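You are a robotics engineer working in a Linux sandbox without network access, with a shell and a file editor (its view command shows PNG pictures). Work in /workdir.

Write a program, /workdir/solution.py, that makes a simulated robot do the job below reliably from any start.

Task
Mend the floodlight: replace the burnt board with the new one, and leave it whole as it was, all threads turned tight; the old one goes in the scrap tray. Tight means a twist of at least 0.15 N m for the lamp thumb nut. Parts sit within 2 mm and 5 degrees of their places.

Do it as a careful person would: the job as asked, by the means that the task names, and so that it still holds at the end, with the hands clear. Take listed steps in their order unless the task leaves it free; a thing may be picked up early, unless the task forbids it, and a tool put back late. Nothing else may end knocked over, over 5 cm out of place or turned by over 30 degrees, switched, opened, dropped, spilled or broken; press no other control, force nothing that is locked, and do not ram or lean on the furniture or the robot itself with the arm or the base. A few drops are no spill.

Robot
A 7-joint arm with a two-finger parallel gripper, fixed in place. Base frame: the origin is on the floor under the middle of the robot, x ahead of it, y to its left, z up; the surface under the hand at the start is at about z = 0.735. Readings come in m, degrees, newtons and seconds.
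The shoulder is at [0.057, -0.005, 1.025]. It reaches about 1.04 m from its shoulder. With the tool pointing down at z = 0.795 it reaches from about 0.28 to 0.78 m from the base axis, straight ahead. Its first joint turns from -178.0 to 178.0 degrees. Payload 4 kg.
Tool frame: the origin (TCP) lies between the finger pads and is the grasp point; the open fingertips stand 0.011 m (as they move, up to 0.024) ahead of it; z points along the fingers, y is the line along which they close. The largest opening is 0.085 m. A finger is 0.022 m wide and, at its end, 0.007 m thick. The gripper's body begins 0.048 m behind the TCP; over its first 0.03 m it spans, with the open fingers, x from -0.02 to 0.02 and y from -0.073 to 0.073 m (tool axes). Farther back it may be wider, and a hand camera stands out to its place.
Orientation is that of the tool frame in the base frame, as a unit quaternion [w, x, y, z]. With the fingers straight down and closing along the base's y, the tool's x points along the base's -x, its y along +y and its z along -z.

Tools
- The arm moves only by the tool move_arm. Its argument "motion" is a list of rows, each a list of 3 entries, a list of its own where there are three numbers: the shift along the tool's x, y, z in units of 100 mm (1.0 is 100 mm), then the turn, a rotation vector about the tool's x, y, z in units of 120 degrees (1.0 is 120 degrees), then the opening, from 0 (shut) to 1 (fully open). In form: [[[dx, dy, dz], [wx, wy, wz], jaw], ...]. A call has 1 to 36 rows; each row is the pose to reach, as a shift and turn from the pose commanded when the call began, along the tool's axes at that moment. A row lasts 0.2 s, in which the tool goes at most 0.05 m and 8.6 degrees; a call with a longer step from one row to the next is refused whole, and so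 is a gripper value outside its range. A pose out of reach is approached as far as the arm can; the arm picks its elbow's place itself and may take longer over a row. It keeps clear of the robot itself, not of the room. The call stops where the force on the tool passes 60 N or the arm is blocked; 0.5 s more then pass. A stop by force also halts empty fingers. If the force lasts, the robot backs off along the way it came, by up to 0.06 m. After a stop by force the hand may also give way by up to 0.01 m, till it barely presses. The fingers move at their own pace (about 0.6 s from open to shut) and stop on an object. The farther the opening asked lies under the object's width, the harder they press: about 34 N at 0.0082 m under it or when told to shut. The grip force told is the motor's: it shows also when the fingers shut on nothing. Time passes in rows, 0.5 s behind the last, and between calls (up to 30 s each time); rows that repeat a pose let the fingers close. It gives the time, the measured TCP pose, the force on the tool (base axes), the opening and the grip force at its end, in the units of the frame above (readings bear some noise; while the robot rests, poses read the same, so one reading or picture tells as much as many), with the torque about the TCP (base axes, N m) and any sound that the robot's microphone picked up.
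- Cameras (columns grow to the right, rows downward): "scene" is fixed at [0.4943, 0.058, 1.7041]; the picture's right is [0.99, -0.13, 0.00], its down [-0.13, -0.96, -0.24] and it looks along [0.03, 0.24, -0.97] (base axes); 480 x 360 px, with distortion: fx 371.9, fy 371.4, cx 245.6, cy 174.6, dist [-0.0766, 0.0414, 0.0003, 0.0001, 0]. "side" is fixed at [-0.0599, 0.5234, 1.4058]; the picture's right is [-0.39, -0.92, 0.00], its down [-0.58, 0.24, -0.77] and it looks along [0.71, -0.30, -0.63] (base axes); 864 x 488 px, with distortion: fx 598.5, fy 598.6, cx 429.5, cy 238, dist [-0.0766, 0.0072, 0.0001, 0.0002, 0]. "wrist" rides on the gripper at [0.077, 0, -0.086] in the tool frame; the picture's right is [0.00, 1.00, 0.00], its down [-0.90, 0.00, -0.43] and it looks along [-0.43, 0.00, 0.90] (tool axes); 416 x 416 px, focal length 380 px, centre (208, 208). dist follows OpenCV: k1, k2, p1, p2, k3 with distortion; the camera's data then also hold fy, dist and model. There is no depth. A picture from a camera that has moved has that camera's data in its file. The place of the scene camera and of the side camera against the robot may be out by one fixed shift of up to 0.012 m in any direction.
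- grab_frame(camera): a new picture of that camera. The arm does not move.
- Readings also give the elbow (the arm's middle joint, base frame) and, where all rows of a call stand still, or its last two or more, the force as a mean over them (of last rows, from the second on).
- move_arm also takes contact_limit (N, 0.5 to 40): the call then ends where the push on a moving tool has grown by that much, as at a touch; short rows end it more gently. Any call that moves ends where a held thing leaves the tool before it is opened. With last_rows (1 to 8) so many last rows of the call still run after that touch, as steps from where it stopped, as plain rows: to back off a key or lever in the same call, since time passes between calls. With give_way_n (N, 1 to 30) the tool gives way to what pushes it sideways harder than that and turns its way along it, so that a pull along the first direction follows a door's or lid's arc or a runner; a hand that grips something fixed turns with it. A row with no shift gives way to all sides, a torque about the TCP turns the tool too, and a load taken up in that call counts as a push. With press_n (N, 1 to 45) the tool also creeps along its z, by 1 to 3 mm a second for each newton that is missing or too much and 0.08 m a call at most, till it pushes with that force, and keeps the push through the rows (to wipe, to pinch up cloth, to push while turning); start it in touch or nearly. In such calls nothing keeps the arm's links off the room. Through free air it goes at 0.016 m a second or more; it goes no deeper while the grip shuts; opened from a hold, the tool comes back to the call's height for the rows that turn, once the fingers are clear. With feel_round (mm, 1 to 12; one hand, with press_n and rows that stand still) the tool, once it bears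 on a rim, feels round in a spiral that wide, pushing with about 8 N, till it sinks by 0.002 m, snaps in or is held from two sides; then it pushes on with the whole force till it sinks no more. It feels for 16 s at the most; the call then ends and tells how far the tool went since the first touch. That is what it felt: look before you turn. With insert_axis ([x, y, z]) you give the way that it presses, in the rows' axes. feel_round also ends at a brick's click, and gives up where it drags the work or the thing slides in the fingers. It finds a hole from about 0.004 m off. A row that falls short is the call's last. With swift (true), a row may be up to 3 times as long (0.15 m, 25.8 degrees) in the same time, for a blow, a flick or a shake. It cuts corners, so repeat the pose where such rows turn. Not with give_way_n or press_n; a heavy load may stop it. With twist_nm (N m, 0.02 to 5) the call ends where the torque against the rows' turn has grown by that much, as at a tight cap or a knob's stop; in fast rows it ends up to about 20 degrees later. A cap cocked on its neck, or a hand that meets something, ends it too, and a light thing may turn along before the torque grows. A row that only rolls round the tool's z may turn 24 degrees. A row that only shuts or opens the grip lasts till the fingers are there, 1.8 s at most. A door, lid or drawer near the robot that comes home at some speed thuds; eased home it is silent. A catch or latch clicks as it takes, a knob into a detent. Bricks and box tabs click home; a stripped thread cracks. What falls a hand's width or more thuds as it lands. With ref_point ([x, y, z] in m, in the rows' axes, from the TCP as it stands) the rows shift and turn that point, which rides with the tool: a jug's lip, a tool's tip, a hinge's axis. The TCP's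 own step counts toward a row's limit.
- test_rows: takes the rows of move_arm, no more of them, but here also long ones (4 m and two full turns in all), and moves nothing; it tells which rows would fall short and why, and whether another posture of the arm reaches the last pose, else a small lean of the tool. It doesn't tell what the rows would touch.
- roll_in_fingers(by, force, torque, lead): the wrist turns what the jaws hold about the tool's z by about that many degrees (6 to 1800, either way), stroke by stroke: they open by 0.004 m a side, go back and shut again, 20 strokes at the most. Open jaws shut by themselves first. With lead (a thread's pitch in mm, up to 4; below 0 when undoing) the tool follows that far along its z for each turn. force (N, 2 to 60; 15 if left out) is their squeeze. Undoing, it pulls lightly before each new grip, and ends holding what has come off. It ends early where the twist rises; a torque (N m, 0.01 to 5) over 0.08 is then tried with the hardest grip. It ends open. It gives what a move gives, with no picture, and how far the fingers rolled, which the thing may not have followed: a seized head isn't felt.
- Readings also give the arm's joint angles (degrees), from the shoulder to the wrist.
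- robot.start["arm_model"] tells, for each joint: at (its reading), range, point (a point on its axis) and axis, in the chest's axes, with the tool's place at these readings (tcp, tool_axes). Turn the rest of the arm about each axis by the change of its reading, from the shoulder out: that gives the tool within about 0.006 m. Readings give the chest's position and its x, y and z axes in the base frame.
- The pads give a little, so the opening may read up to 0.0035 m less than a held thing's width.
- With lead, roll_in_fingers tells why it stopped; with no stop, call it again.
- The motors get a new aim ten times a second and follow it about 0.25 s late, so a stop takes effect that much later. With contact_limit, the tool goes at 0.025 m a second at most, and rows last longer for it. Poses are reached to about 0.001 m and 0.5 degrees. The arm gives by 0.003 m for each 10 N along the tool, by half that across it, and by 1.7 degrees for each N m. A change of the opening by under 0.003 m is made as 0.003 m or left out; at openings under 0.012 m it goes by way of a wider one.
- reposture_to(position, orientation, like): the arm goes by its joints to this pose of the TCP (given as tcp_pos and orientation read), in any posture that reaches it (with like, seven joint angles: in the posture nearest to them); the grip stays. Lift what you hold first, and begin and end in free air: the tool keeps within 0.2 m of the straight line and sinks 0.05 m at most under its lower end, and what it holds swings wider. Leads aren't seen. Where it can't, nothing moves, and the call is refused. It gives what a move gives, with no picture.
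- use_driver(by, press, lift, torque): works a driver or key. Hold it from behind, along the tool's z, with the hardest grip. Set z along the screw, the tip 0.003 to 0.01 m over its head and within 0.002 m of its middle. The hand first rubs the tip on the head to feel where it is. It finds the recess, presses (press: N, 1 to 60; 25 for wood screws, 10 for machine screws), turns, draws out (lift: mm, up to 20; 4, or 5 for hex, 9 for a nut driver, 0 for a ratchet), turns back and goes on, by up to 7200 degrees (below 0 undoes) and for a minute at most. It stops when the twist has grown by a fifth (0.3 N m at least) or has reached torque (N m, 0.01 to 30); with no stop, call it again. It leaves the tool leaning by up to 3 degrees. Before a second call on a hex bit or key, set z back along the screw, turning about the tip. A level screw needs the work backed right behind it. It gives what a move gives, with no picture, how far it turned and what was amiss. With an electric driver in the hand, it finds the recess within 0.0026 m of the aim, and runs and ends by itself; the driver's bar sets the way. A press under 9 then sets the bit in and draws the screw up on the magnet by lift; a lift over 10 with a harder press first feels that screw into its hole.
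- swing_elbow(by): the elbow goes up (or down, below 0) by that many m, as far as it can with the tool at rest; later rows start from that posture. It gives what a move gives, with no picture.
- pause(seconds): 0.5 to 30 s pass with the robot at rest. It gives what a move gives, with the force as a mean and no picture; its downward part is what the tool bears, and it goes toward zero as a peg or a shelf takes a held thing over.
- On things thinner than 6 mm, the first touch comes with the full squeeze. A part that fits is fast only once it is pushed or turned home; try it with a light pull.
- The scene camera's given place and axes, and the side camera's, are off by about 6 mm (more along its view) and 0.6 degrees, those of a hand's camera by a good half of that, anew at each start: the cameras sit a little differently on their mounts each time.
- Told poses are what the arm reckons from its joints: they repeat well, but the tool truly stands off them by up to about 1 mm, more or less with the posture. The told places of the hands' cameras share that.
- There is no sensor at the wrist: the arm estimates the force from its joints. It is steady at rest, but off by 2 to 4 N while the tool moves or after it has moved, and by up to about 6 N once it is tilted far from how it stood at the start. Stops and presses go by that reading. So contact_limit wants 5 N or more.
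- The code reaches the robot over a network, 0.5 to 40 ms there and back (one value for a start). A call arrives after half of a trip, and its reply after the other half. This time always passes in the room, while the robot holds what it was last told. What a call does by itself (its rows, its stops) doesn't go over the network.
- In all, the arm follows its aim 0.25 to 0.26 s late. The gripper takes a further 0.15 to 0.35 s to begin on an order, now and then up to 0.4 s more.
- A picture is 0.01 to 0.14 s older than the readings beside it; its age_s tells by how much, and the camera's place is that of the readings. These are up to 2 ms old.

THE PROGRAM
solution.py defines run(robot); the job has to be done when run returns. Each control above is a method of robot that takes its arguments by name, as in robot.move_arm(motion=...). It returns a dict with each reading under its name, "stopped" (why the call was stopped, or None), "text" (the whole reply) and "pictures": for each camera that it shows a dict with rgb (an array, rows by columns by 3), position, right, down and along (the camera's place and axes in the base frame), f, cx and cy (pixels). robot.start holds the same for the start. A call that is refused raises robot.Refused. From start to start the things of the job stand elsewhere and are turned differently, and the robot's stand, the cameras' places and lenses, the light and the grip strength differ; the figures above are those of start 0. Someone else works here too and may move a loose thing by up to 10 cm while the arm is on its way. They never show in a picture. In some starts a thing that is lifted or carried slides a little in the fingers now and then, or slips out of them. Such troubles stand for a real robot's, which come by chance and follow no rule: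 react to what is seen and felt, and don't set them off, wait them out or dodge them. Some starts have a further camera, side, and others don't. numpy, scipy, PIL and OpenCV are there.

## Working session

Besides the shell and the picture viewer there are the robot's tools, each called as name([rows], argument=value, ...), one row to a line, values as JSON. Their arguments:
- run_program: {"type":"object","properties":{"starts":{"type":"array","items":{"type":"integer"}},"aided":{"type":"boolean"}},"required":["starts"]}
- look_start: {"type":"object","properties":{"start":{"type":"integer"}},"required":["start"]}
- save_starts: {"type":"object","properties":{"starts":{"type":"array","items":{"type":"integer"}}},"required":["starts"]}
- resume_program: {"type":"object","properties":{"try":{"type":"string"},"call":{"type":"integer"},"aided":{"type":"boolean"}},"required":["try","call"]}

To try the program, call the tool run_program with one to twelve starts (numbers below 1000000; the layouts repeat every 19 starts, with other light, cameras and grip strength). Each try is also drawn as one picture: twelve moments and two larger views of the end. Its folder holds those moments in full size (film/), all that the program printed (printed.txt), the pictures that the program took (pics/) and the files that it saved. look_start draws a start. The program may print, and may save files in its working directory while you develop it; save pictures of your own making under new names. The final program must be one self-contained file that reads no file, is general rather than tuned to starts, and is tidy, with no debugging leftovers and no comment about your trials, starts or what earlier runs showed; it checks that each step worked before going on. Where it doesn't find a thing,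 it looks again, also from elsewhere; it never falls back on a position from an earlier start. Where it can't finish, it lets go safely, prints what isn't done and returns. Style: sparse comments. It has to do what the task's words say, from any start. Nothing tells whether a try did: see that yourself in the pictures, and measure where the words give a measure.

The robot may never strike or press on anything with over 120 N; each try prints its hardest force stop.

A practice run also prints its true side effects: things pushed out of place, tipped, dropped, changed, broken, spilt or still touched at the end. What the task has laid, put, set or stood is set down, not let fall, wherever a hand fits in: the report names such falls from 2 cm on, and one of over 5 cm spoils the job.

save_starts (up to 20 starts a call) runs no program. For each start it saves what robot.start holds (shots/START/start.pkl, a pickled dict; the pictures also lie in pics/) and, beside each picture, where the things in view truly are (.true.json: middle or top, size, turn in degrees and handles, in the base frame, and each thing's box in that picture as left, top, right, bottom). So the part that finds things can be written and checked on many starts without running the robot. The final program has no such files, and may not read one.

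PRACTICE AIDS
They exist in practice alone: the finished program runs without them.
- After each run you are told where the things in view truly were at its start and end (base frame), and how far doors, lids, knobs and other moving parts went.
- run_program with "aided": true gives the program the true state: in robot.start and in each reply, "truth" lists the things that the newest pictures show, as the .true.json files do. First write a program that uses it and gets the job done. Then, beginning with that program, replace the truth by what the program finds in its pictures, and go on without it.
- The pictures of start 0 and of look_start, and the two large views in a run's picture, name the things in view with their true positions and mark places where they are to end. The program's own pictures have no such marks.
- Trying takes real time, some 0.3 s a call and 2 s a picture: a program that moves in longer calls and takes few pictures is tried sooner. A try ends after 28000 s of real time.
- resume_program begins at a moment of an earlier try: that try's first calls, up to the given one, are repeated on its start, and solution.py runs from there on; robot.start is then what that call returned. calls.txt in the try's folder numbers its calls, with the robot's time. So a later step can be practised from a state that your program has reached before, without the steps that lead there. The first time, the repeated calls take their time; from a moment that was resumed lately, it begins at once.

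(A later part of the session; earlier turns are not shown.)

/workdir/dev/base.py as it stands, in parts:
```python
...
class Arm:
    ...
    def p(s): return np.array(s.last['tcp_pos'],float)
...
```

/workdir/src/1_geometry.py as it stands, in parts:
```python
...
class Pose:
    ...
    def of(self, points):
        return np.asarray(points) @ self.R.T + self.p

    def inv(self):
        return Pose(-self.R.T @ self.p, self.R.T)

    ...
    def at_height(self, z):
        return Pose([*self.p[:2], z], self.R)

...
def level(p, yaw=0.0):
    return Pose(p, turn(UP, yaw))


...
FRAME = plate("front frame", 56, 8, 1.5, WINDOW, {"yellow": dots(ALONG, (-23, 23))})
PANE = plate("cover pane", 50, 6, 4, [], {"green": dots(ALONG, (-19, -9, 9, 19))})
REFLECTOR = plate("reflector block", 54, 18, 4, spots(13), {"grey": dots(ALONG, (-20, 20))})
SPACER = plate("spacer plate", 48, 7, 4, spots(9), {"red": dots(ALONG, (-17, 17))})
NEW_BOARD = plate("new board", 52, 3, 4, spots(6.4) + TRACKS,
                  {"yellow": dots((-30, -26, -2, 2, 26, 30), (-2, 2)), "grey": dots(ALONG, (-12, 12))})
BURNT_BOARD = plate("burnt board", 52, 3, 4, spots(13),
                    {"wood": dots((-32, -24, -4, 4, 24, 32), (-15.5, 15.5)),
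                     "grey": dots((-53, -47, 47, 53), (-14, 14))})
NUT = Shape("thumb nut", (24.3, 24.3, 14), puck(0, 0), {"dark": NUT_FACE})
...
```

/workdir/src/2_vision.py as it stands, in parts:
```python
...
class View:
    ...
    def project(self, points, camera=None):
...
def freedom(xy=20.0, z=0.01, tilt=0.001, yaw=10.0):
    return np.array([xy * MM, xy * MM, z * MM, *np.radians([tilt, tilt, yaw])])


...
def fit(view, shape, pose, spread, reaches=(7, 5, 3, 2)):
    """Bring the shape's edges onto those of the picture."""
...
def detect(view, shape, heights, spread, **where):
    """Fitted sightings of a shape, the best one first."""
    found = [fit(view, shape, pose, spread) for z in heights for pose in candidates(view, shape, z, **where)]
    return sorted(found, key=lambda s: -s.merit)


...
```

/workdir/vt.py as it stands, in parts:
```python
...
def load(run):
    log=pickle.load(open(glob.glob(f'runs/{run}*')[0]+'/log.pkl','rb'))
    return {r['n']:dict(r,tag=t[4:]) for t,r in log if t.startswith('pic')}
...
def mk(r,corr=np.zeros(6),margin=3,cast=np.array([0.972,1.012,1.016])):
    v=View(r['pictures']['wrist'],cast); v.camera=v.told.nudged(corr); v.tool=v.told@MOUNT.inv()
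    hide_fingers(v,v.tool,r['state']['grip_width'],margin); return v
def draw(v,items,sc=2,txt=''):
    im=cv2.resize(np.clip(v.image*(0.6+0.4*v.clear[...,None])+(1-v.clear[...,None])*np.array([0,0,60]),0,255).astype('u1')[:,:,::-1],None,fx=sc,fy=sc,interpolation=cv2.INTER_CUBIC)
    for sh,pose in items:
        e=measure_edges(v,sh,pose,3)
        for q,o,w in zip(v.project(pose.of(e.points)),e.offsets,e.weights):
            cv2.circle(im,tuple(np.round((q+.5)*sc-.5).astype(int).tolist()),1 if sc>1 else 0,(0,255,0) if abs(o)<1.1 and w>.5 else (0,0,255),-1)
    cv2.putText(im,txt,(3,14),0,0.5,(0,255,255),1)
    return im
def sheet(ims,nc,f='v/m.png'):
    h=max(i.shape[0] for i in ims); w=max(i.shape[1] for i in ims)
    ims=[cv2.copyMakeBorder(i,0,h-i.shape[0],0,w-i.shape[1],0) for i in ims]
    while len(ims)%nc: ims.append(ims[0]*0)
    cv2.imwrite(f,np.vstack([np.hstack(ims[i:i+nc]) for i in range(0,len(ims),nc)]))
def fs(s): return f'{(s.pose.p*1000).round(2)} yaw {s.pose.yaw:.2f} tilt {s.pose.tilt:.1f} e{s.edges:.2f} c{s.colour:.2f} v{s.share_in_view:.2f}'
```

```bash
cd /workdir; cat dev/base.py; cat dev/e3.py; cat dev/e4.py; cat lm.py
```

```text
import numpy as np, cv2, pickle, time
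from scipy.spatial.transform import Rotation as Rot
UP=np.array([0,0,1.0])
def quatR(q): return Rot.from_quat([q[1],q[2],q[3],q[0]]).as_matrix()
def down(yaw_deg, lean=0.0):
    a=np.radians(yaw_deg); x=np.array([np.cos(a),np.sin(a),0]); z=np.array([0,0,-1.0])
    R=np.column_stack([x,np.cross(z,x),z])
    return R@Rot.from_rotvec([0,np.radians(lean),0]).as_matrix()
def tip(w): return np.sqrt(0.05715**2-(w/2-0.006)**2)-0.03285
class Arm:
    def __init__(s,robot):
        s.robot=robot; s.last=robot.start; s.jaw=1.0; s.log=[]; s.cp=s.p; s.cR=s.R
    def take(s,r,tag=''):
        s.last=r
        s.log.append((tag,{k:v for k,v in r.items()}))
        e=(s.p-s.cp)*1000; w=Rot.from_matrix(s.R@s.cR.T).as_rotvec(degrees=True)
        ex=[f'{k}={v}' for k,v in r.items() if k not in ('stopped','text','time','tcp_pos','orientation','contact_force','wrist_torque','grip_width','finger_force','joint angles','elbow',"joints allow a turn about the tool's z of",'chest position','chest axes','truth','pictures','mean force')]
        print(s.robot._n,tag,r.get('time'),r['tcp_pos'],'e',e.round(1),w.round(1),'F',r['contact_force'],'T',r['wrist_torque'],'w',r['grip_width'],r['finger_force'],'j',[int(j) for j in r['joint angles']],(r['stopped'] or '')[:70],*ex)
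        return r
    @property
    def p(s): return np.array(s.last['tcp_pos'],float)
    @property
    def R(s): return quatR(s.last['orientation'])
    def sync(s): s.cp,s.cR=s.p,s.R
    def rows(s,rows,tag='rows',**kw):
        r=s.robot.move_arm(motion=[[list(np.array(d)/0.1),list(np.array(w)/120),float(j)] for d,w,j in rows],**kw)
        d,w,s.jaw=rows[-1]
        p0=s.cp
        s.cp=s.cp+s.cR@np.array(d); s.cR=s.cR@Rot.from_rotvec(w,degrees=True).as_matrix()
        s.take(r,tag)
        if r['stopped']:
            u=s.cp-p0
            if 'row\'s line' in r['stopped'] and np.linalg.norm(u)>1e-4:
                u/=np.linalg.norm(u); s.cp=p0+u*((s.p-p0)@u)
            else: s.sync()
        return r
    def go(s,p=None,R=None,jaw=None,step=0.04,hold=0,tag='go',**kw):
        p0,R0=s.cp,s.cR
        p=p0 if p is None else np.array(p,float); R=R0 if R is None else R
        if jaw is not None: s.jaw=jaw
        d=R0.T@(p-p0); w=Rot.from_matrix(R0.T@R).as_rotvec(degrees=True)
        n=int(min(36-hold,max(1,np.ceil(np.linalg.norm(d)/step),np.ceil(np.linalg.norm(w)/8))))
        rows=[(d*k/n,w*k/n,s.jaw) for k in range(1,n+1)]
        rows+= [rows[-1]]*hold
        return s.rows(rows,tag,**kw)
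    def grip(s,w,tag='grip'):
        return s.rows([(np.zeros(3),np.zeros(3),min(1,max(0,w/0.085)))],tag)
    def roll(s,deg,tag='roll',rate=24,pre=[],**kw):
        n=int(np.ceil(abs(deg)/rate))
        return s.rows([(np.zeros(3),np.array([0,0,deg*k/n]),s.jaw) for k in range(1,n+1)],tag,**kw)
    def settle(s,p,tol=0.0005,n=4):
        p=np.array(p)
        for k in range(n):
            e=p-s.p
            if np.linalg.norm(e)<tol: break
            s.go(s.cp+0.7*e,hold=1,tag='settle')
    def pic(s,tag='pic',cam='wrist'):
        r=s.robot.grab_frame(camera=cam)
        s.log.append(('pic '+tag,dict(r,state={k:v for k,v in s.last.items() if k not in('pictures','truth')},n=s.robot._n)))
        print(s.robot._n,'pic',tag)
        s.seen=r
        return r
    def save(s,name='log.pkl'):
        pickle.dump(s.log,open(name,'wb'))
def truth(r,name):
    return [t for t in r['truth'] if t['name']==name]
def show(r,name):
    print('   TRUTH',name,[(t.get('centre'),t.get('yaw'),t.get('tilt')) for t in truth(r,name)])
PARTS=[('front frame',0.056,0.807,0.815,-0.002),('cover pane',0.050,0.801,0.807,0.0012),('reflector block',0.054,0.783,0.801,0.004),('spacer plate',0.048,0.776,0.783,0.0012),('burnt board',0.052,0.773,0.776,-0.003)]
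def run(robot):
    a=Arm(robot)
    try: job(robot,a)
    finally: a.save()
def job(robot,a):
    S=robot.start
    N=[np.array(t['centre']) for t in truth(S,'lamp thumb nut')]
    L=(N[0]+N[1])[:2]/2
    u=np.array([1,-1])/2**.5; v=np.array([1,1])/2**.5
    N=[L-0.05*u,L+0.05*u]
    B=truth(S,'new board')[0]; by=B['yaw']; B=np.array(B['centre'][:2])
    T=truth(S,'scrap tray')[0]
    rv=np.array([-np.sin(np.radians(by)),np.cos(np.radians(by))]); RK=B-0.105*rv
    a.go([*L,1.0],down(135)); a.pic('survey')
    a.go([*L,0.93],down(135),hold=2); a.pic('cal')
    a.go([*L,0.87],down(135),hold=2); a.pic('cal')
    a.roll(90); a.pic('cal')
    a.roll(90); a.pic('cal')
    a.go([*L,0.93],hold=2); a.pic('cal')
    a.roll(-90); a.pic('cal')
    a.roll(-90); a.pic('cal')
    a.go([*L,0.845],down(135),jaw=0.04/0.085,hold=2); a.go([*L,0.832],step=0.001,contact_limit=6,tag='touch'); a.pic('touch'); a.go([*L,0.87])
    spots=[L-0.09*v-0.035*u,L-0.09*v+0.035*u]
    for n,q in zip(N,spots):
        a.go([*n,0.87],down(135),jaw=0.035/0.085); a.pic('nut')
        j7=a.last['joint angles'][6]
        a.roll(j7+144)
        z=0.817+tip(0.0245)
        a.go([*n,z],step=0.01,hold=1); a.pic('nut')
        for k in range(12):
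            a.grip(0)
            if k==0:
                for i in range(4): a.roll(-3,rate=1,tag='break')
                a.roll(-12)
            a.go([*n,z+0.0025],tag='pull')
            a.roll(-288 if k else -264); show(a.pic('stroke'),'lamp thumb nut') if k>=6 or k==0 else 0
            z+=0.0008
            if k>=6:
                a.go([*n,z+0.005],tag='test')
                if a.p[2]>z+0.0035: break
                a.go([*n,z+0.001])
            a.grip(0.033)
            a.roll(288)
            a.go([*n,z])
        a.go([*n,0.865]); a.pic('nutheld')
        a.go([*q,0.865],down(135)); a.go([*q,0.768]); a.pic('nutheld'); a.go([*q,0.755],step=0.001,contact_limit=6)
        a.grip(0.035); a.go([*q,0.80]); show(a.pic('nutdown'),'lamp thumb nut'); a.go([*q,0.87])
    park={'front frame':(RK-0.108*rv,by,0.747),'cover pane':(RK-0.033*rv,by,0.747),'spacer plate':(RK+0.036*rv,by,0.747),'reflector block':(L-0.155*v,-45,0.735),'burnt board':(np.array(T['top'][:2]),T['yaw']+90,0.739)}
    for name,w,z0,z1,dz in PARTS:
        a.go([*L,0.87],down(135),jaw=(w+0.008)/0.085,hold=1); a.pic('lamp '+name)
        z=z0+dz+tip(w)
        a.go([*L,z+0.006],step=0.02); a.go([*L,z],step=0.002,hold=1,contact_limit=8); a.settle([*L,z]); a.pic('pre '+name)
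        a.grip(0); a.pic('gripped '+name)
        a.go([*L,0.832+z-z0],step=0.005); show(a.pic('held '+name),name)
        q,yaw,zs=park[name]
        yaw=135+(yaw-135+90)%180-90
        a.go([*q,a.cp[2]],down(yaw)); a.pic('held '+name)
        zz=zs+max(z-z0,tip(w)) if name=='burnt board' else zs+z-z0
        a.go([*q,zz+0.005],step=0.02); a.pic('held '+name); a.go([*q,zz-0.004],step=0.001,contact_limit=6)
        a.grip(w+0.007); a.go([*q,0.81]); show(a.pic('down '+name),name); a.go([*q,0.87]); a.pic('down '+name)
    a.go([*L,0.87],down(135),hold=1); a.pic('bare')
    a.roll(90); a.pic('bare'); a.roll(-90)
    park['new board']=(B,by,0.747)
    for name,w,z0,z1,dz in [('new board',0.052,0.773,0.776,-0.003)]+PARTS[3::-1]:
        q,yaw,zs=park[name]; yaw=135+(yaw-135+90)%180-90
        a.go([*q,0.86],down(yaw),jaw=(w+0.008)/0.085); a.pic('find '+name)
        a.go([*q,0.81],hold=1); t=truth(a.pic('find '+name),name)[0]
        q=t['centre'][:2]; yaw=135+(t['yaw']-135+90)%180-90
        z=zs+dz+tip(w)
        a.go([*q,z+0.008],down(yaw),step=0.02); a.go([*q,z],step=0.002,hold=1,contact_limit=8); a.settle([*q,z]); a.pic('pre '+name)
        a.grip(0); a.pic('gripped '+name)
        off=a.p[2]-zs
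        a.go([*q,0.832+off],step=0.02); a.pic('held '+name)
        a.go([*L,0.832+off],down(135),hold=1); r=a.pic('over '+name); show(r,name)
        t=truth(r,name)[0]; P=L+(a.p[:2]-np.array(t['centre'][:2]))@u*u
        a.go([*P,0.826+off],hold=1); a.settle([*P,0.826+off]); a.pic('hover '+name)
        r=a.go(a.cp-0.008*UP,step=0.0007,contact_limit=6,tag='insert'); show(a.pic('in '+name),name)
        if r['stopped']: return
        a.go([*a.cp[:2],z0+off+0.003],step=0.004,contact_limit=8,tag='slide')
        a.go([*a.cp[:2],z0+off-0.003],step=0.001,contact_limit=6,tag='seat')
        a.grip(w+0.008); a.go([*L,0.87],step=0.02); show(a.pic('seated '+name),name)
    a.pic('end')
def run(robot):
    a=Arm(robot)
    try: job(robot,a)
    finally: a.save()
def job(robot,a):
    L=np.array([0.5765,0.2935])
    u=np.array([1,-1])/2**.5; v=np.array([1,1])/2**.5
    N=[L-0.05*u,L+0.05*u]
    Q=[[0.4882,0.2546],[0.538,0.205]]
    for i,(n,q) in enumerate(zip(N,Q)):
        a.go([*q,0.87],down(135),jaw=0.037/0.085)
        a.go([*q,0.80],hold=1); a.pic('findnut')
        a.go([*q,0.7608],step=0.01,hold=1); a.pic('prenut'); a.grip(0); a.pic('nutheld')
        a.go([*q,0.86]); a.go([*n,0.87]); 
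        j=list(a.last['joint angles']); 
        R=a.cR@Rot.from_rotvec([0,0,-(140-j[6])],degrees=True).as_matrix(); j[6]=140
        qq=Rot.from_matrix(R).as_quat()
        r=robot.reposture_to(position=[*n,0.87],orientation=[qq[3],*qq[:3]],like=j); a.cp=np.array([*n,0.87]); a.cR=R; a.take(r,'repost')
        a.pic('nutheld')
        a.go([*n,0.853],step=0.01,hold=1); a.settle([*n,0.853]); show(a.pic('nuthover'),'lamp thumb nut')
        a.go(a.cp-0.012*UP,step=0.0007,contact_limit=6,tag='land'); show(a.pic('nutland'),'lamp thumb nut')
        z=a.p[2]
        if i==0:
            for k in range(10):
                a.go([*n,z-0.0018],tag='press')
                r=a.roll(288,twist_nm=0.5); 
                if k<3 or k>6: show(a.pic('stroke'),'lamp thumb nut')
                z=a.p[2]
                if r['stopped']: break
                if k==0:
                    a.go([*n,z+0.004],tag='test'); a.go([*n,z],tag='test')
                a.grip(0.033); a.roll(-288); a.go([*n,z]); a.grip(0.0215 if k>4 else 0)
                if k==6: break
            for k in range(30):
                r=a.roll(12,rate=3,tag='creep'); 
                if k%4==0: show(a.pic('stroke'),'lamp thumb nut')
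                if k==20: a.grip(0.033); a.roll(-288); a.grip(0.0215)
                if r['wrist_torque'][2]>0.7: break
            show(a.pic('stroke'),'lamp thumb nut')
            r=robot.roll_in_fingers(by=200,force=20,torque=0.3,lead=1.0); a.take(r,'RIF'); a.sync(); print(r['text']); show(a.pic('stroke'),'lamp thumb nut')
        else:
            for k in range(7):
                a.go([*n,z-0.0018],tag='press')
                r=a.roll(288,twist_nm=0.5); 
                z=a.p[2]
                a.grip(0.033); a.roll(-288); a.go([*n,z]); a.grip(0)
                if r['stopped']: break
            show(a.pic('stroke'),'lamp thumb nut')
            r=robot.roll_in_fingers(by=720,force=20,torque=0.3,lead=1.0); a.take(r,'RIF'); a.sync(); print(r['text']); show(a.pic('stroke'),'lamp thumb nut')
            r=robot.roll_in_fingers(by=30,force=20,torque=0.4,lead=1.0); a.take(r,'RIF'); a.sync(); print(r['text']); show(a.pic('stroke'),'lamp thumb nut')
        a.grip(0.035); a.go(a.cp+0.03*UP)
import sys,cv2,numpy as np,pickle,re,glob
run=glob.glob(f'runs/{sys.argv[1]}*')[0]; pat=sys.argv[2]; sc=float(sys.argv[3]); nc=int(sys.argv[4])
lo=int(sys.argv[5]) if len(sys.argv)>5 else 0; hi=int(sys.argv[6]) if len(sys.argv)>6 else 10**9
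log=pickle.load(open(run+'/log.pkl','rb'))
ims=[]
for tag,r in log:
    if tag.startswith('pic') and re.search(pat,tag) and lo<=r['n']<=hi:
        im=list(r['pictures'].values())[0]['rgb'][:,:,::-1]
        im=cv2.resize(im,None,fx=sc,fy=sc,interpolation=cv2.INTER_CUBIC if sc>=1 else cv2.INTER_AREA)
        cv2.putText(im,f"{r['n']} {tag[4:]}",(3,14),0,0.5,(0,255,255),1); ims.append(im)
h=max(i.shape[0] for i in ims); w=max(i.shape[1] for i in ims)
ims=[cv2.copyMakeBorder(i,0,h-i.shape[0],0,w-i.shape[1],0) for i in ims]
while len(ims)%nc: ims.append(ims[0]*0)
cv2.imwrite('v/m.png',np.vstack([np.hstack(ims[i:i+nc]) for i in range(0,len(ims),nc)]))
print(len(ims))
```

View /workdir/start0/pics/000_scene.png

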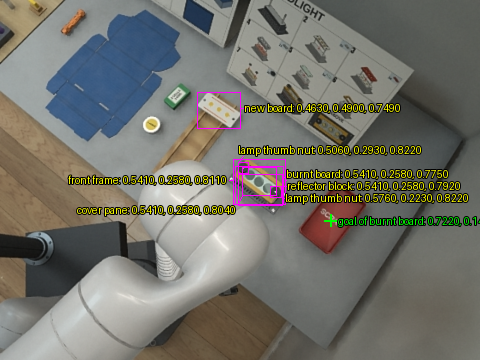

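View /workdir/start0/pics/000_side.png

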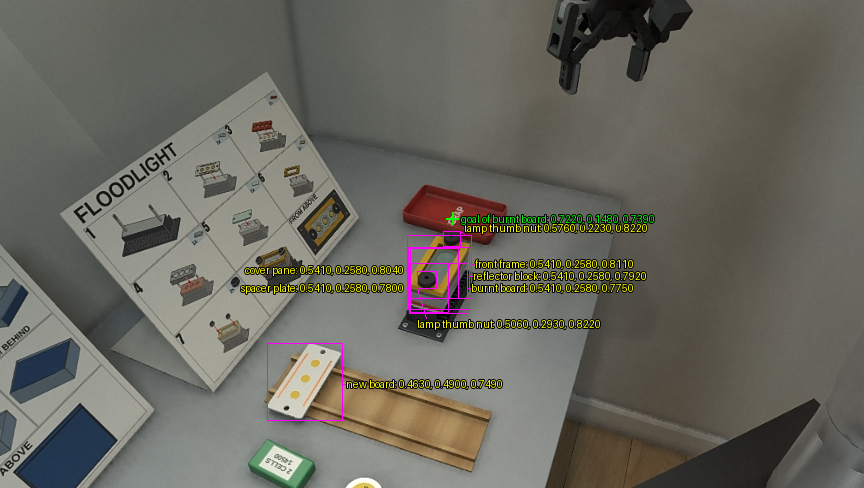

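```bash
cd /workdir; python3 -c "
from vt import *
P=load('004')
print([(n,P[n]['tag']) for n in P])
P=load('005')
print([(n,P[n]['tag']) for n in P])
"; ls shots/0 shots/0/pics; cat shots/0/pics/*scene*.true.json | head -c 3000; cat summ.py
```

```text
[(3, 'survey'), (5, 'cal'), (7, 'cal'), (9, 'cal'), (11, 'cal'), (13, 'cal'), (15, 'cal'), (17, 'cal'), (20, 'touch'), (23, 'nut'), (26, 'nut'), (35, 'stroke'), (72, 'stroke'), (81, 'stroke'), (84, 'nutheld'), (87, 'nutheld'), (91, 'nutdown'), (94, 'nut'), (97, 'nut'), (106, 'stroke'), (143, 'stroke'), (152, 'stroke'), (155, 'nutheld'), (158, 'nutheld'), (162, 'nutdown'), (165, 'lamp front frame'), (168, 'pre front frame'), (170, 'gripped front frame'), (172, 'held front frame'), (174, 'held front frame'), (176, 'held front frame'), (180, 'down front frame'), (182, 'down front frame'), (184, 'lamp cover pane'), (189, 'pre cover pane'), (191, 'gripped cover pane'), (193, 'held cover pane'), (195, 'held cover pane'), (197, 'held cover pane'), (201, 'down cover pane'), (203, 'down cover pane'), (205, 'lamp reflector block'), (208, 'pre reflector block'), (210, 'gripped reflector block'), (212, 'held reflector block'), (214, 'held reflector block'), (216, 'held reflector block'), (220, 'down reflector block'), (222, 'down reflector block'), (224, 'lamp spacer plate'), (227, 'pre spacer plate'), (229, 'gripped spacer plate'), (231, 'held spacer plate'), (233, 'held spacer plate'), (235, 'held spacer plate'), (239, 'down spacer plate'), (241, 'down spacer plate'), (243, 'lamp burnt board'), (246, 'pre burnt board'), (248, 'gripped burnt board'), (250, 'held burnt board'), (252, 'held burnt board'), (254, 'held burnt board'), (258, 'down burnt board'), (260, 'down burnt board'), (262, 'bare'), (264, 'bare'), (267, 'find new board'),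 (269, 'find new board'), (272, 'pre new board'), (274, 'gripped new board'), (276, 'held new board'), (278, 'over new board'), (280, 'hover new board'), (282, 'in new board'), (287, 'seated new board'), (289, 'find spacer plate'), (291, 'find spacer plate'), (295, 'pre spacer plate'), (297, 'gripped spacer plate'), (299, 'held spacer plate'), (301, 'over spacer plate'), (303, 'hover spacer plate'), (305, 'in spacer plate'), (310, 'seated spacer plate'), (312, 'find reflector block'), (314, 'find reflector block'), (317, 'pre reflector block'), (319, 'gripped reflector block'), (321, 'held reflector block'), (323, 'over reflector block'), (325, 'hover reflector block'), (327, 'in reflector block'), (332, 'seated reflector block'), (334, 'find cover pane'), (336, 'find cover pane'), (341, 'pre cover pane'), (343, 'gripped cover pane'), (345, 'held cover pane'), (347, 'over cover pane'), (353, 'hover cover pane'), (355, 'in cover pane'), (360, 'seated cover pane'), (362, 'find front frame'), (364, 'find front frame'), (371, 'pre front frame'), (373, 'gripped front frame'), (375, 'held front frame'), (377, 'over front frame'), (383, 'hover front frame'), (385, 'in front frame'), (390, 'seated front frame'), (391, 'end')]
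[(4, 'findnut'), (6, 'prenut'), (8, 'nutheld'), (12, 'nutheld'), (18, 'nuthover'), (20, 'nutland'), (23, 'stroke'), (32, 'stroke'), (39, 'stroke'), (69, 'stroke'), (74, 'stroke'), (79, 'stroke'), (84, 'stroke'), (89, 'stroke'), (94, 'stroke'), (102, 'stroke'), (107, 'stroke'), (109, 'stroke'), (111, 'stroke'), (116, 'findnut'), (118, 'prenut'), (120, 'nutheld'), (124, 'nutheld'), (126, 'nuthover'), (128, 'nutland'), (171, 'stroke'), (173, 'stroke'), (175, 'stroke')]
shots/0:
pics
start.pkl

shots/0/pics:
000_scene.json
000_scene.png
000_scene.true.json
000_side.json
000_side.png
000_side.true.json
000_wrist.json
000_wrist.png
000_wrist.true.json
{"time_s": 0.0, "things": [{"name": "new board", "centre": [0.463, 0.49, 0.749], "size": [0.116, 0.052, 0.003], "yaw": -43.0, "tilt": 0, "foot_top_z": [0.747, 0.75], "box": [197, 92, 240, 128]}, {"name": "spacer plate", "centre": [0.541, 0.258, 0.78], "size": [0.116, 0.048, 0.007], "yaw": -45.0, "tilt": 0, "foot_top_z": [0.776, 0.783]}, {"name": "reflector block", "centre": [0.541, 0.258, 0.792], "size": [0.116, 0.054, 0.018], "yaw": -45.0, "tilt": 0, "foot_top_z": [0.783, 0.801], "box": [235, 166, 283, 204]}, {"name": "cover pane", "centre": [0.541, 0.258, 0.804], "size": [0.116, 0.05, 0.006], "yaw": -45.0, "tilt": 0, "foot_top_z": [0.801, 0.807], "box": [242, 167, 276, 195]}, {"name": "front frame", "centre": [0.541, 0.258, 0.811], "size": [0.116, 0.056, 0.008], "yaw": -45.0, "tilt": 0, "foot_top_z": [0.807, 0.815], "box": [233, 159, 285, 204]}, {"name": "lamp thumb nut", "centre": [0.506, 0.293, 0.822], "size": [0.025, 0.025, 0.014], "yaw": -45.0, "tilt": 0, "foot_top_z": [0.815, 0.829], "box": [238, 162, 248, 173]}, {"name": "lamp thumb nut", "centre": [0.576, 0.223, 0.822], "size": [0.025, 0.025, 0.014], "yaw": -45.0, "tilt":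 0, "foot_top_z": [0.815, 0.829], "box": [270, 186, 281, 197]}, {"name": "burnt board", "centre": [0.541, 0.258, 0.775], "size": [0.116, 0.052, 0.003], "yaw": -45.0, "tilt": 0, "foot_top_z": [0.773, 0.776], "box": [238, 174, 282, 205]}, {"name": "scrap tray", "top": [0.722, 0.148, 0.739], "size": [0.092, 0.162], "yaw": -47.0}]}import pickle, json, sys, os
import numpy as np
for s in sorted(int(x) for x in os.listdir('shots')):
    d=pickle.load(open(f'shots/{s}/start.pkl','rb'))
    print('==',s,d['tcp_pos'],d['orientation'],d['joint angles'],d['chest position'][2],list(d['pictures']), d['pictures']['wrist']['rgb'].shape, d['pictures']['wrist']['f'], d['pictures']['scene']['position'])
    t=json.load(open(f'shots/{s}/pics/000_scene.true.json'))
    o=''
    for th in t['things']:
        if th['name'] in ('new board','front frame','scrap tray','ribbed parts rest'):
            o+=f" | {th['name']} {th.get('centre',th.get('top'))} {th.get('yaw')}"
    print(o)
```

```bash
cd /workdir; cat > t4.py <<'E'
from vt import *
P=load('004'); corr=pickle.load(open('corr004.pkl','rb'))
L=level([0.5756,0.29375,0.815],-45)
ims=[]
for n,sh,z in [(165,FRAME,.815),(184,PANE,.807),(205,REFLECTOR,.801),(224,SPACER,.783),(243,BURNT_BOARD,.776),(287,NEW_BOARD,.776)]:
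    v=mk(P[n],corr); s=fit(v,sh,L.at_height(z),freedom(z=3)); print(n,sh.name,fs(s))
    ims.append(draw(v,[(sh,s.pose)],1.5,sh.name))
sheet(ims,3)
E
python3 t4.py
```

```text
165 front frame [575.88 293.39 815.26] yaw -44.92 tilt 0.0 e0.93 c1.00 v1.00
184 cover pane [576.26 294.11 807.33] yaw -44.60 tilt 0.0 e0.78 c1.00 v1.00
205 reflector block [575.26 294.18 801.6 ] yaw -44.92 tilt 0.0 e0.87 c1.00 v1.00
224 spacer plate [575.7  293.66 783.14] yaw -44.93 tilt 0.0 e0.90 c1.00 v1.00
243 burnt board [575.02 294.52 777.56] yaw -44.92 tilt 0.0 e0.79 c1.00 v1.00
287 new board [575.01 294.78 776.74] yaw -44.78 tilt 0.0 e0.94 c1.00 v1.00
```

View /workdir/v/m.png

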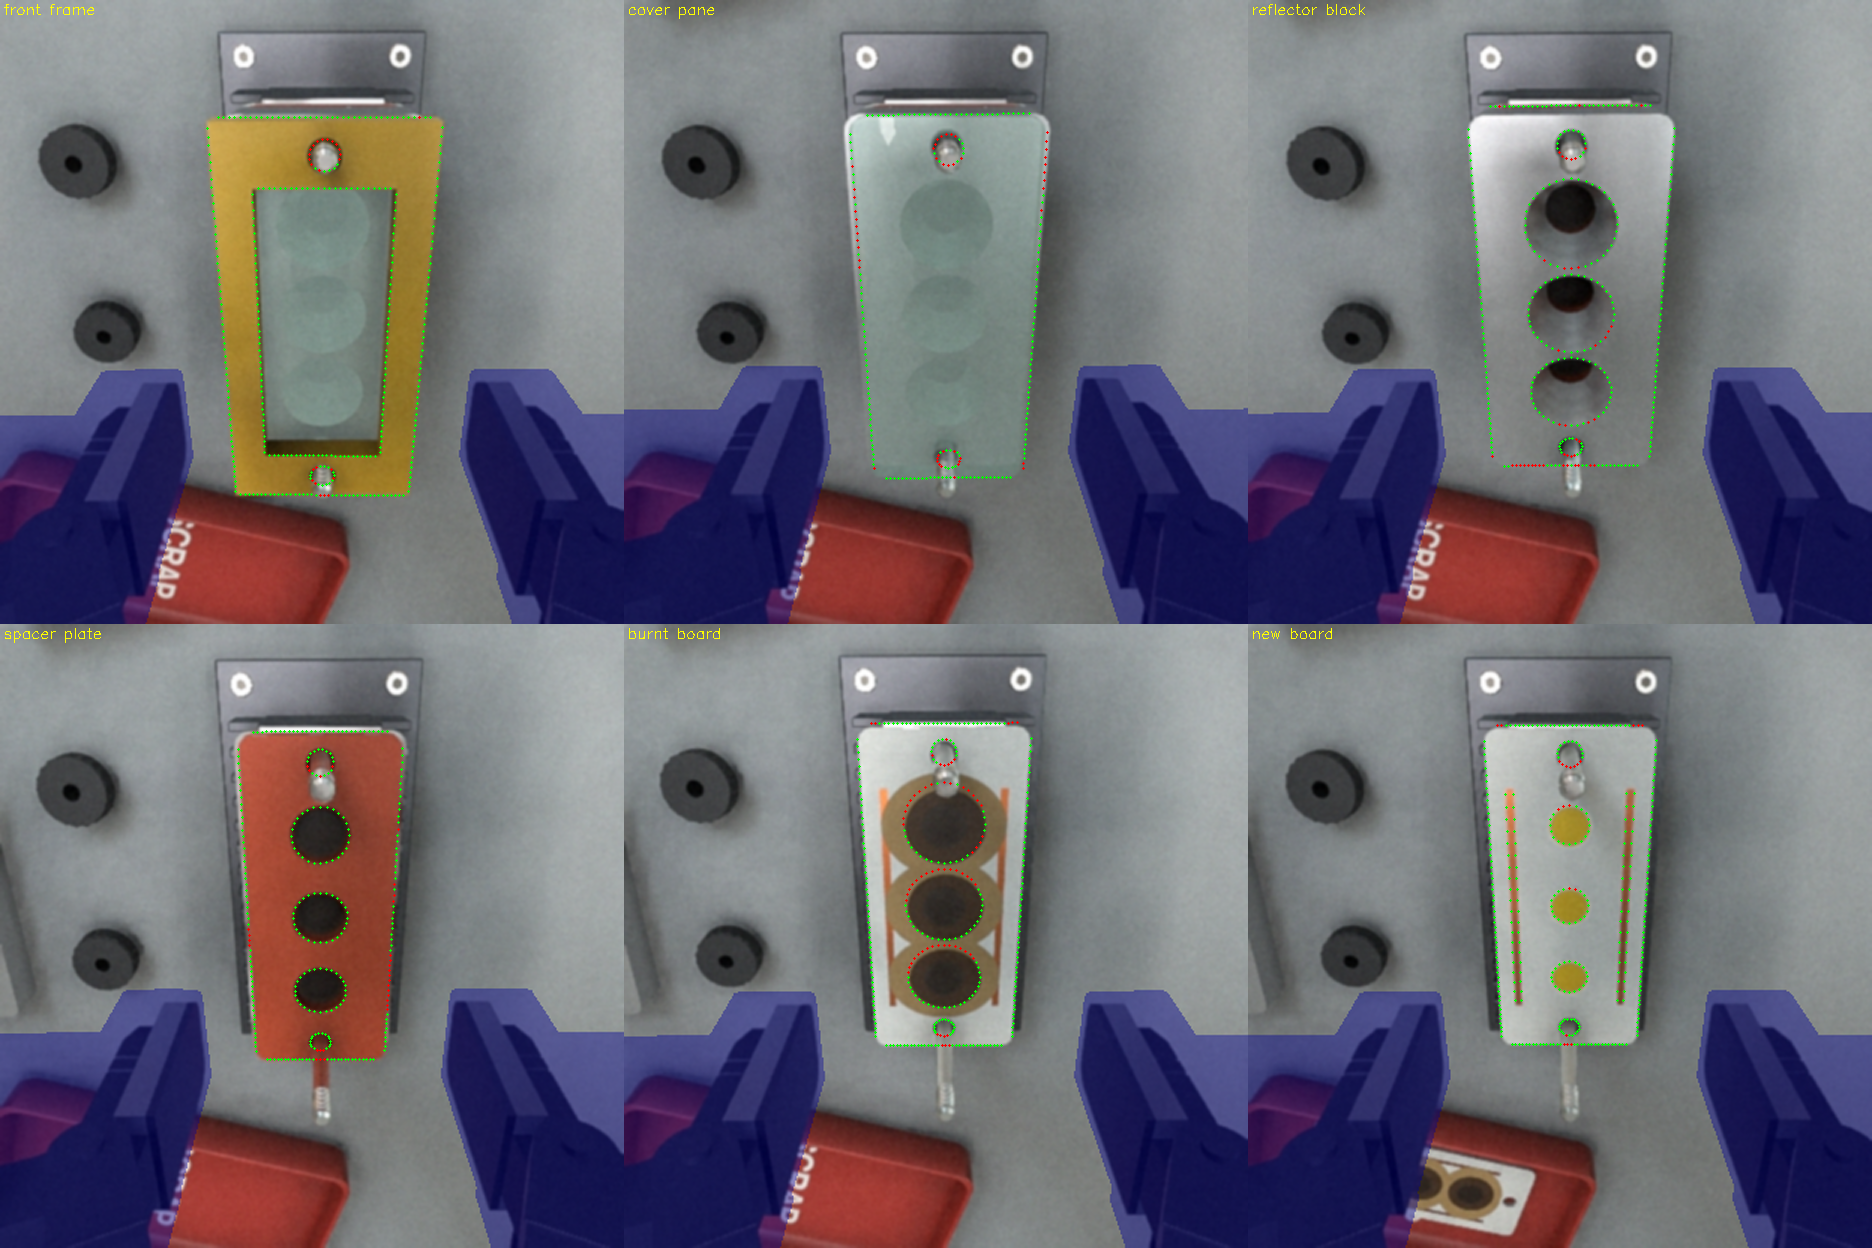

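```bash
cd /workdir; cat > t5.py <<'E'
from vt import *
P=load('004'); Q=load('005'); corr=pickle.load(open('corr004.pkl','rb'))
L=level([0.5756,0.29375,0.815],-45)
ims=[]
def crop(v,p,sh,pose,txt,R=60,sc=4):
    uv=v.project(p[None])[0]
    im=draw(v,[(sh,pose)],sc)
    im=cv2.copyMakeBorder(im,R*sc,R*sc,R*sc,R*sc,0)
    x,y=(uv*sc).astype(int)+R*sc
    c=np.clip(im[y-R*sc:y+R*sc,x-R*sc:x+R*sc]*1.6,0,255).astype('u1').copy()
    cv2.putText(c,txt,(3,14),0,0.5,(0,255,255),1)
    return c
for S,n,z in [(P,91,.749),(P,162,.749),(P,165,.749),(Q,4,.749),(Q,6,.749),(Q,116,.749)]:
    v=mk(S[n],corr); ss=detect(v,NUT,[z],freedom()); print(n,[fs(s) for s in ss])
    ims.append(crop(v,ss[0].pose.p,NUT,ss[0].pose,str(n)))
for S,n in [(P,84),(P,155),(Q,8),(Q,18),(P,23),(P,26)]:
    v=mk(S[n],corr); p=level([*v.tool.p[:2],v.tool.p[2]-0.012]); 
    if n in(23,): p=p.at_height(.829)
    s=fit(v,NUT,p,freedom(z=0.01)); print(n,fs(s),(v.tool.inv().of(s.pose.p)*1000).round(2))
    ims.append(crop(v,s.pose.p,NUT,s.pose,str(n)))
sheet(ims,4)
E
python3 t5.py
```

```text
91 ['[487.76 255.09 749.  ] yaw 0.03 tilt 0.0 e0.75 c1.00 v1.00', '[536.16 299.47 749.  ] yaw -0.01 tilt 0.0 e0.38 c1.00 v1.00', '[519.63 316.31 749.  ] yaw -0.01 tilt 0.0 e0.33 c1.00 v0.90', '[484.08 258.6  749.  ] yaw -0.00 tilt 0.0 e0.18 c1.00 v1.00']
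162 ['[537.42 205.08 749.  ] yaw 0.00 tilt 0.0 e0.70 c1.00 v1.00', '[487.73 255.21 749.  ] yaw -0.09 tilt 0.0 e0.53 c1.00 v1.00', '[494.61 253.43 749.  ] yaw -0.00 tilt 0.0 e0.25 c1.00 v1.00', '[533.67 208.62 749.  ] yaw 0.00 tilt 0.0 e0.18 c1.00 v1.00']
165 ['[487.85 254.69 749.  ] yaw 0.07 tilt 0.0 e0.78 c1.00 v1.00', '[537.58 204.79 749.  ] yaw -0.00 tilt 0.0 e0.78 c1.00 v1.00', '[489.81 260.17 749.  ] yaw -0.00 tilt 0.0 e0.31 c1.00 v1.00', '[536.84 214.38 749.  ] yaw 0.00 tilt 0.0 e0.23 c1.00 v1.00']
4 ['[537.73 205.19 749.  ] yaw -0.00 tilt 0.0 e0.92 c1.00 v1.00', '[488.16 255.21 749.  ] yaw 0.01 tilt 0.0 e0.74 c1.00 v1.00', '[483.74 259.39 749.  ] yaw 0.00 tilt 0.0 e0.19 c1.00 v1.00', '[530.36 212.29 749.  ] yaw -0.00 tilt 0.0 e0.18 c1.00 v1.00']
6 ['[488.05 255.28 749.  ] yaw 0.00 tilt 0.0 e0.71 c1.00 v1.00', '[529.24 213.32 749.  ] yaw -0.01 tilt 0.0 e0.29 c1.00 v0.62', '[525.34 217.58 749.  ] yaw 0.00 tilt 0.0 e0.15 c1.00 v0.79', '[483.94 259.3  749.  ] yaw 0.00 tilt 0.0 e0.13 c1.00 v1.00']
116 ['[484.76 178.09 749.  ] yaw 0.01 tilt 0.0 e0.77 c1.00 v1.00', '[579.23 256.69 749.  ] yaw 0.01 tilt 0.0 e0.49 c1.00 v1.00', '[583.1  252.94 749.  ] yaw -0.00 tilt 0.0 e0.49 c1.00 v1.00', '[484.81 183.58 749.  ] yaw -0.00 tilt 0.0 e0.19 c1.00 v1.00']
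84 [540.66 329.71 853.  ] yaw -0.35 tilt 0.0 e0.72 c1.00 v0.70 [ 0.5   0.03 12.  ]
155 [611.92 258.5  853.41] yaw -0.00 tilt 0.0 e0.70 c1.00 v0.74 [-0.07  0.06 12.  ]
8 [487.6  254.39 748.96] yaw -0.00 tilt 0.0 e0.76 c1.00 v0.71 [ 0.65  0.1  12.  ]
18 [541.23 329.06 841.97] yaw 0.01 tilt 0.0 e0.78 c1.00 v0.71 [ 0.65  0.13 12.  ]
23 [540.41 329.02 829.  ] yaw -0.02 tilt 0.0 e0.82 c1.00 v1.00 [ 0.69 -0.53 41.05]
26 [540.28 329.83 828.65] yaw -0.00 tilt 0.0 e0.68 c1.00 v1.00 [-0.45  0.67 12.  ]
```

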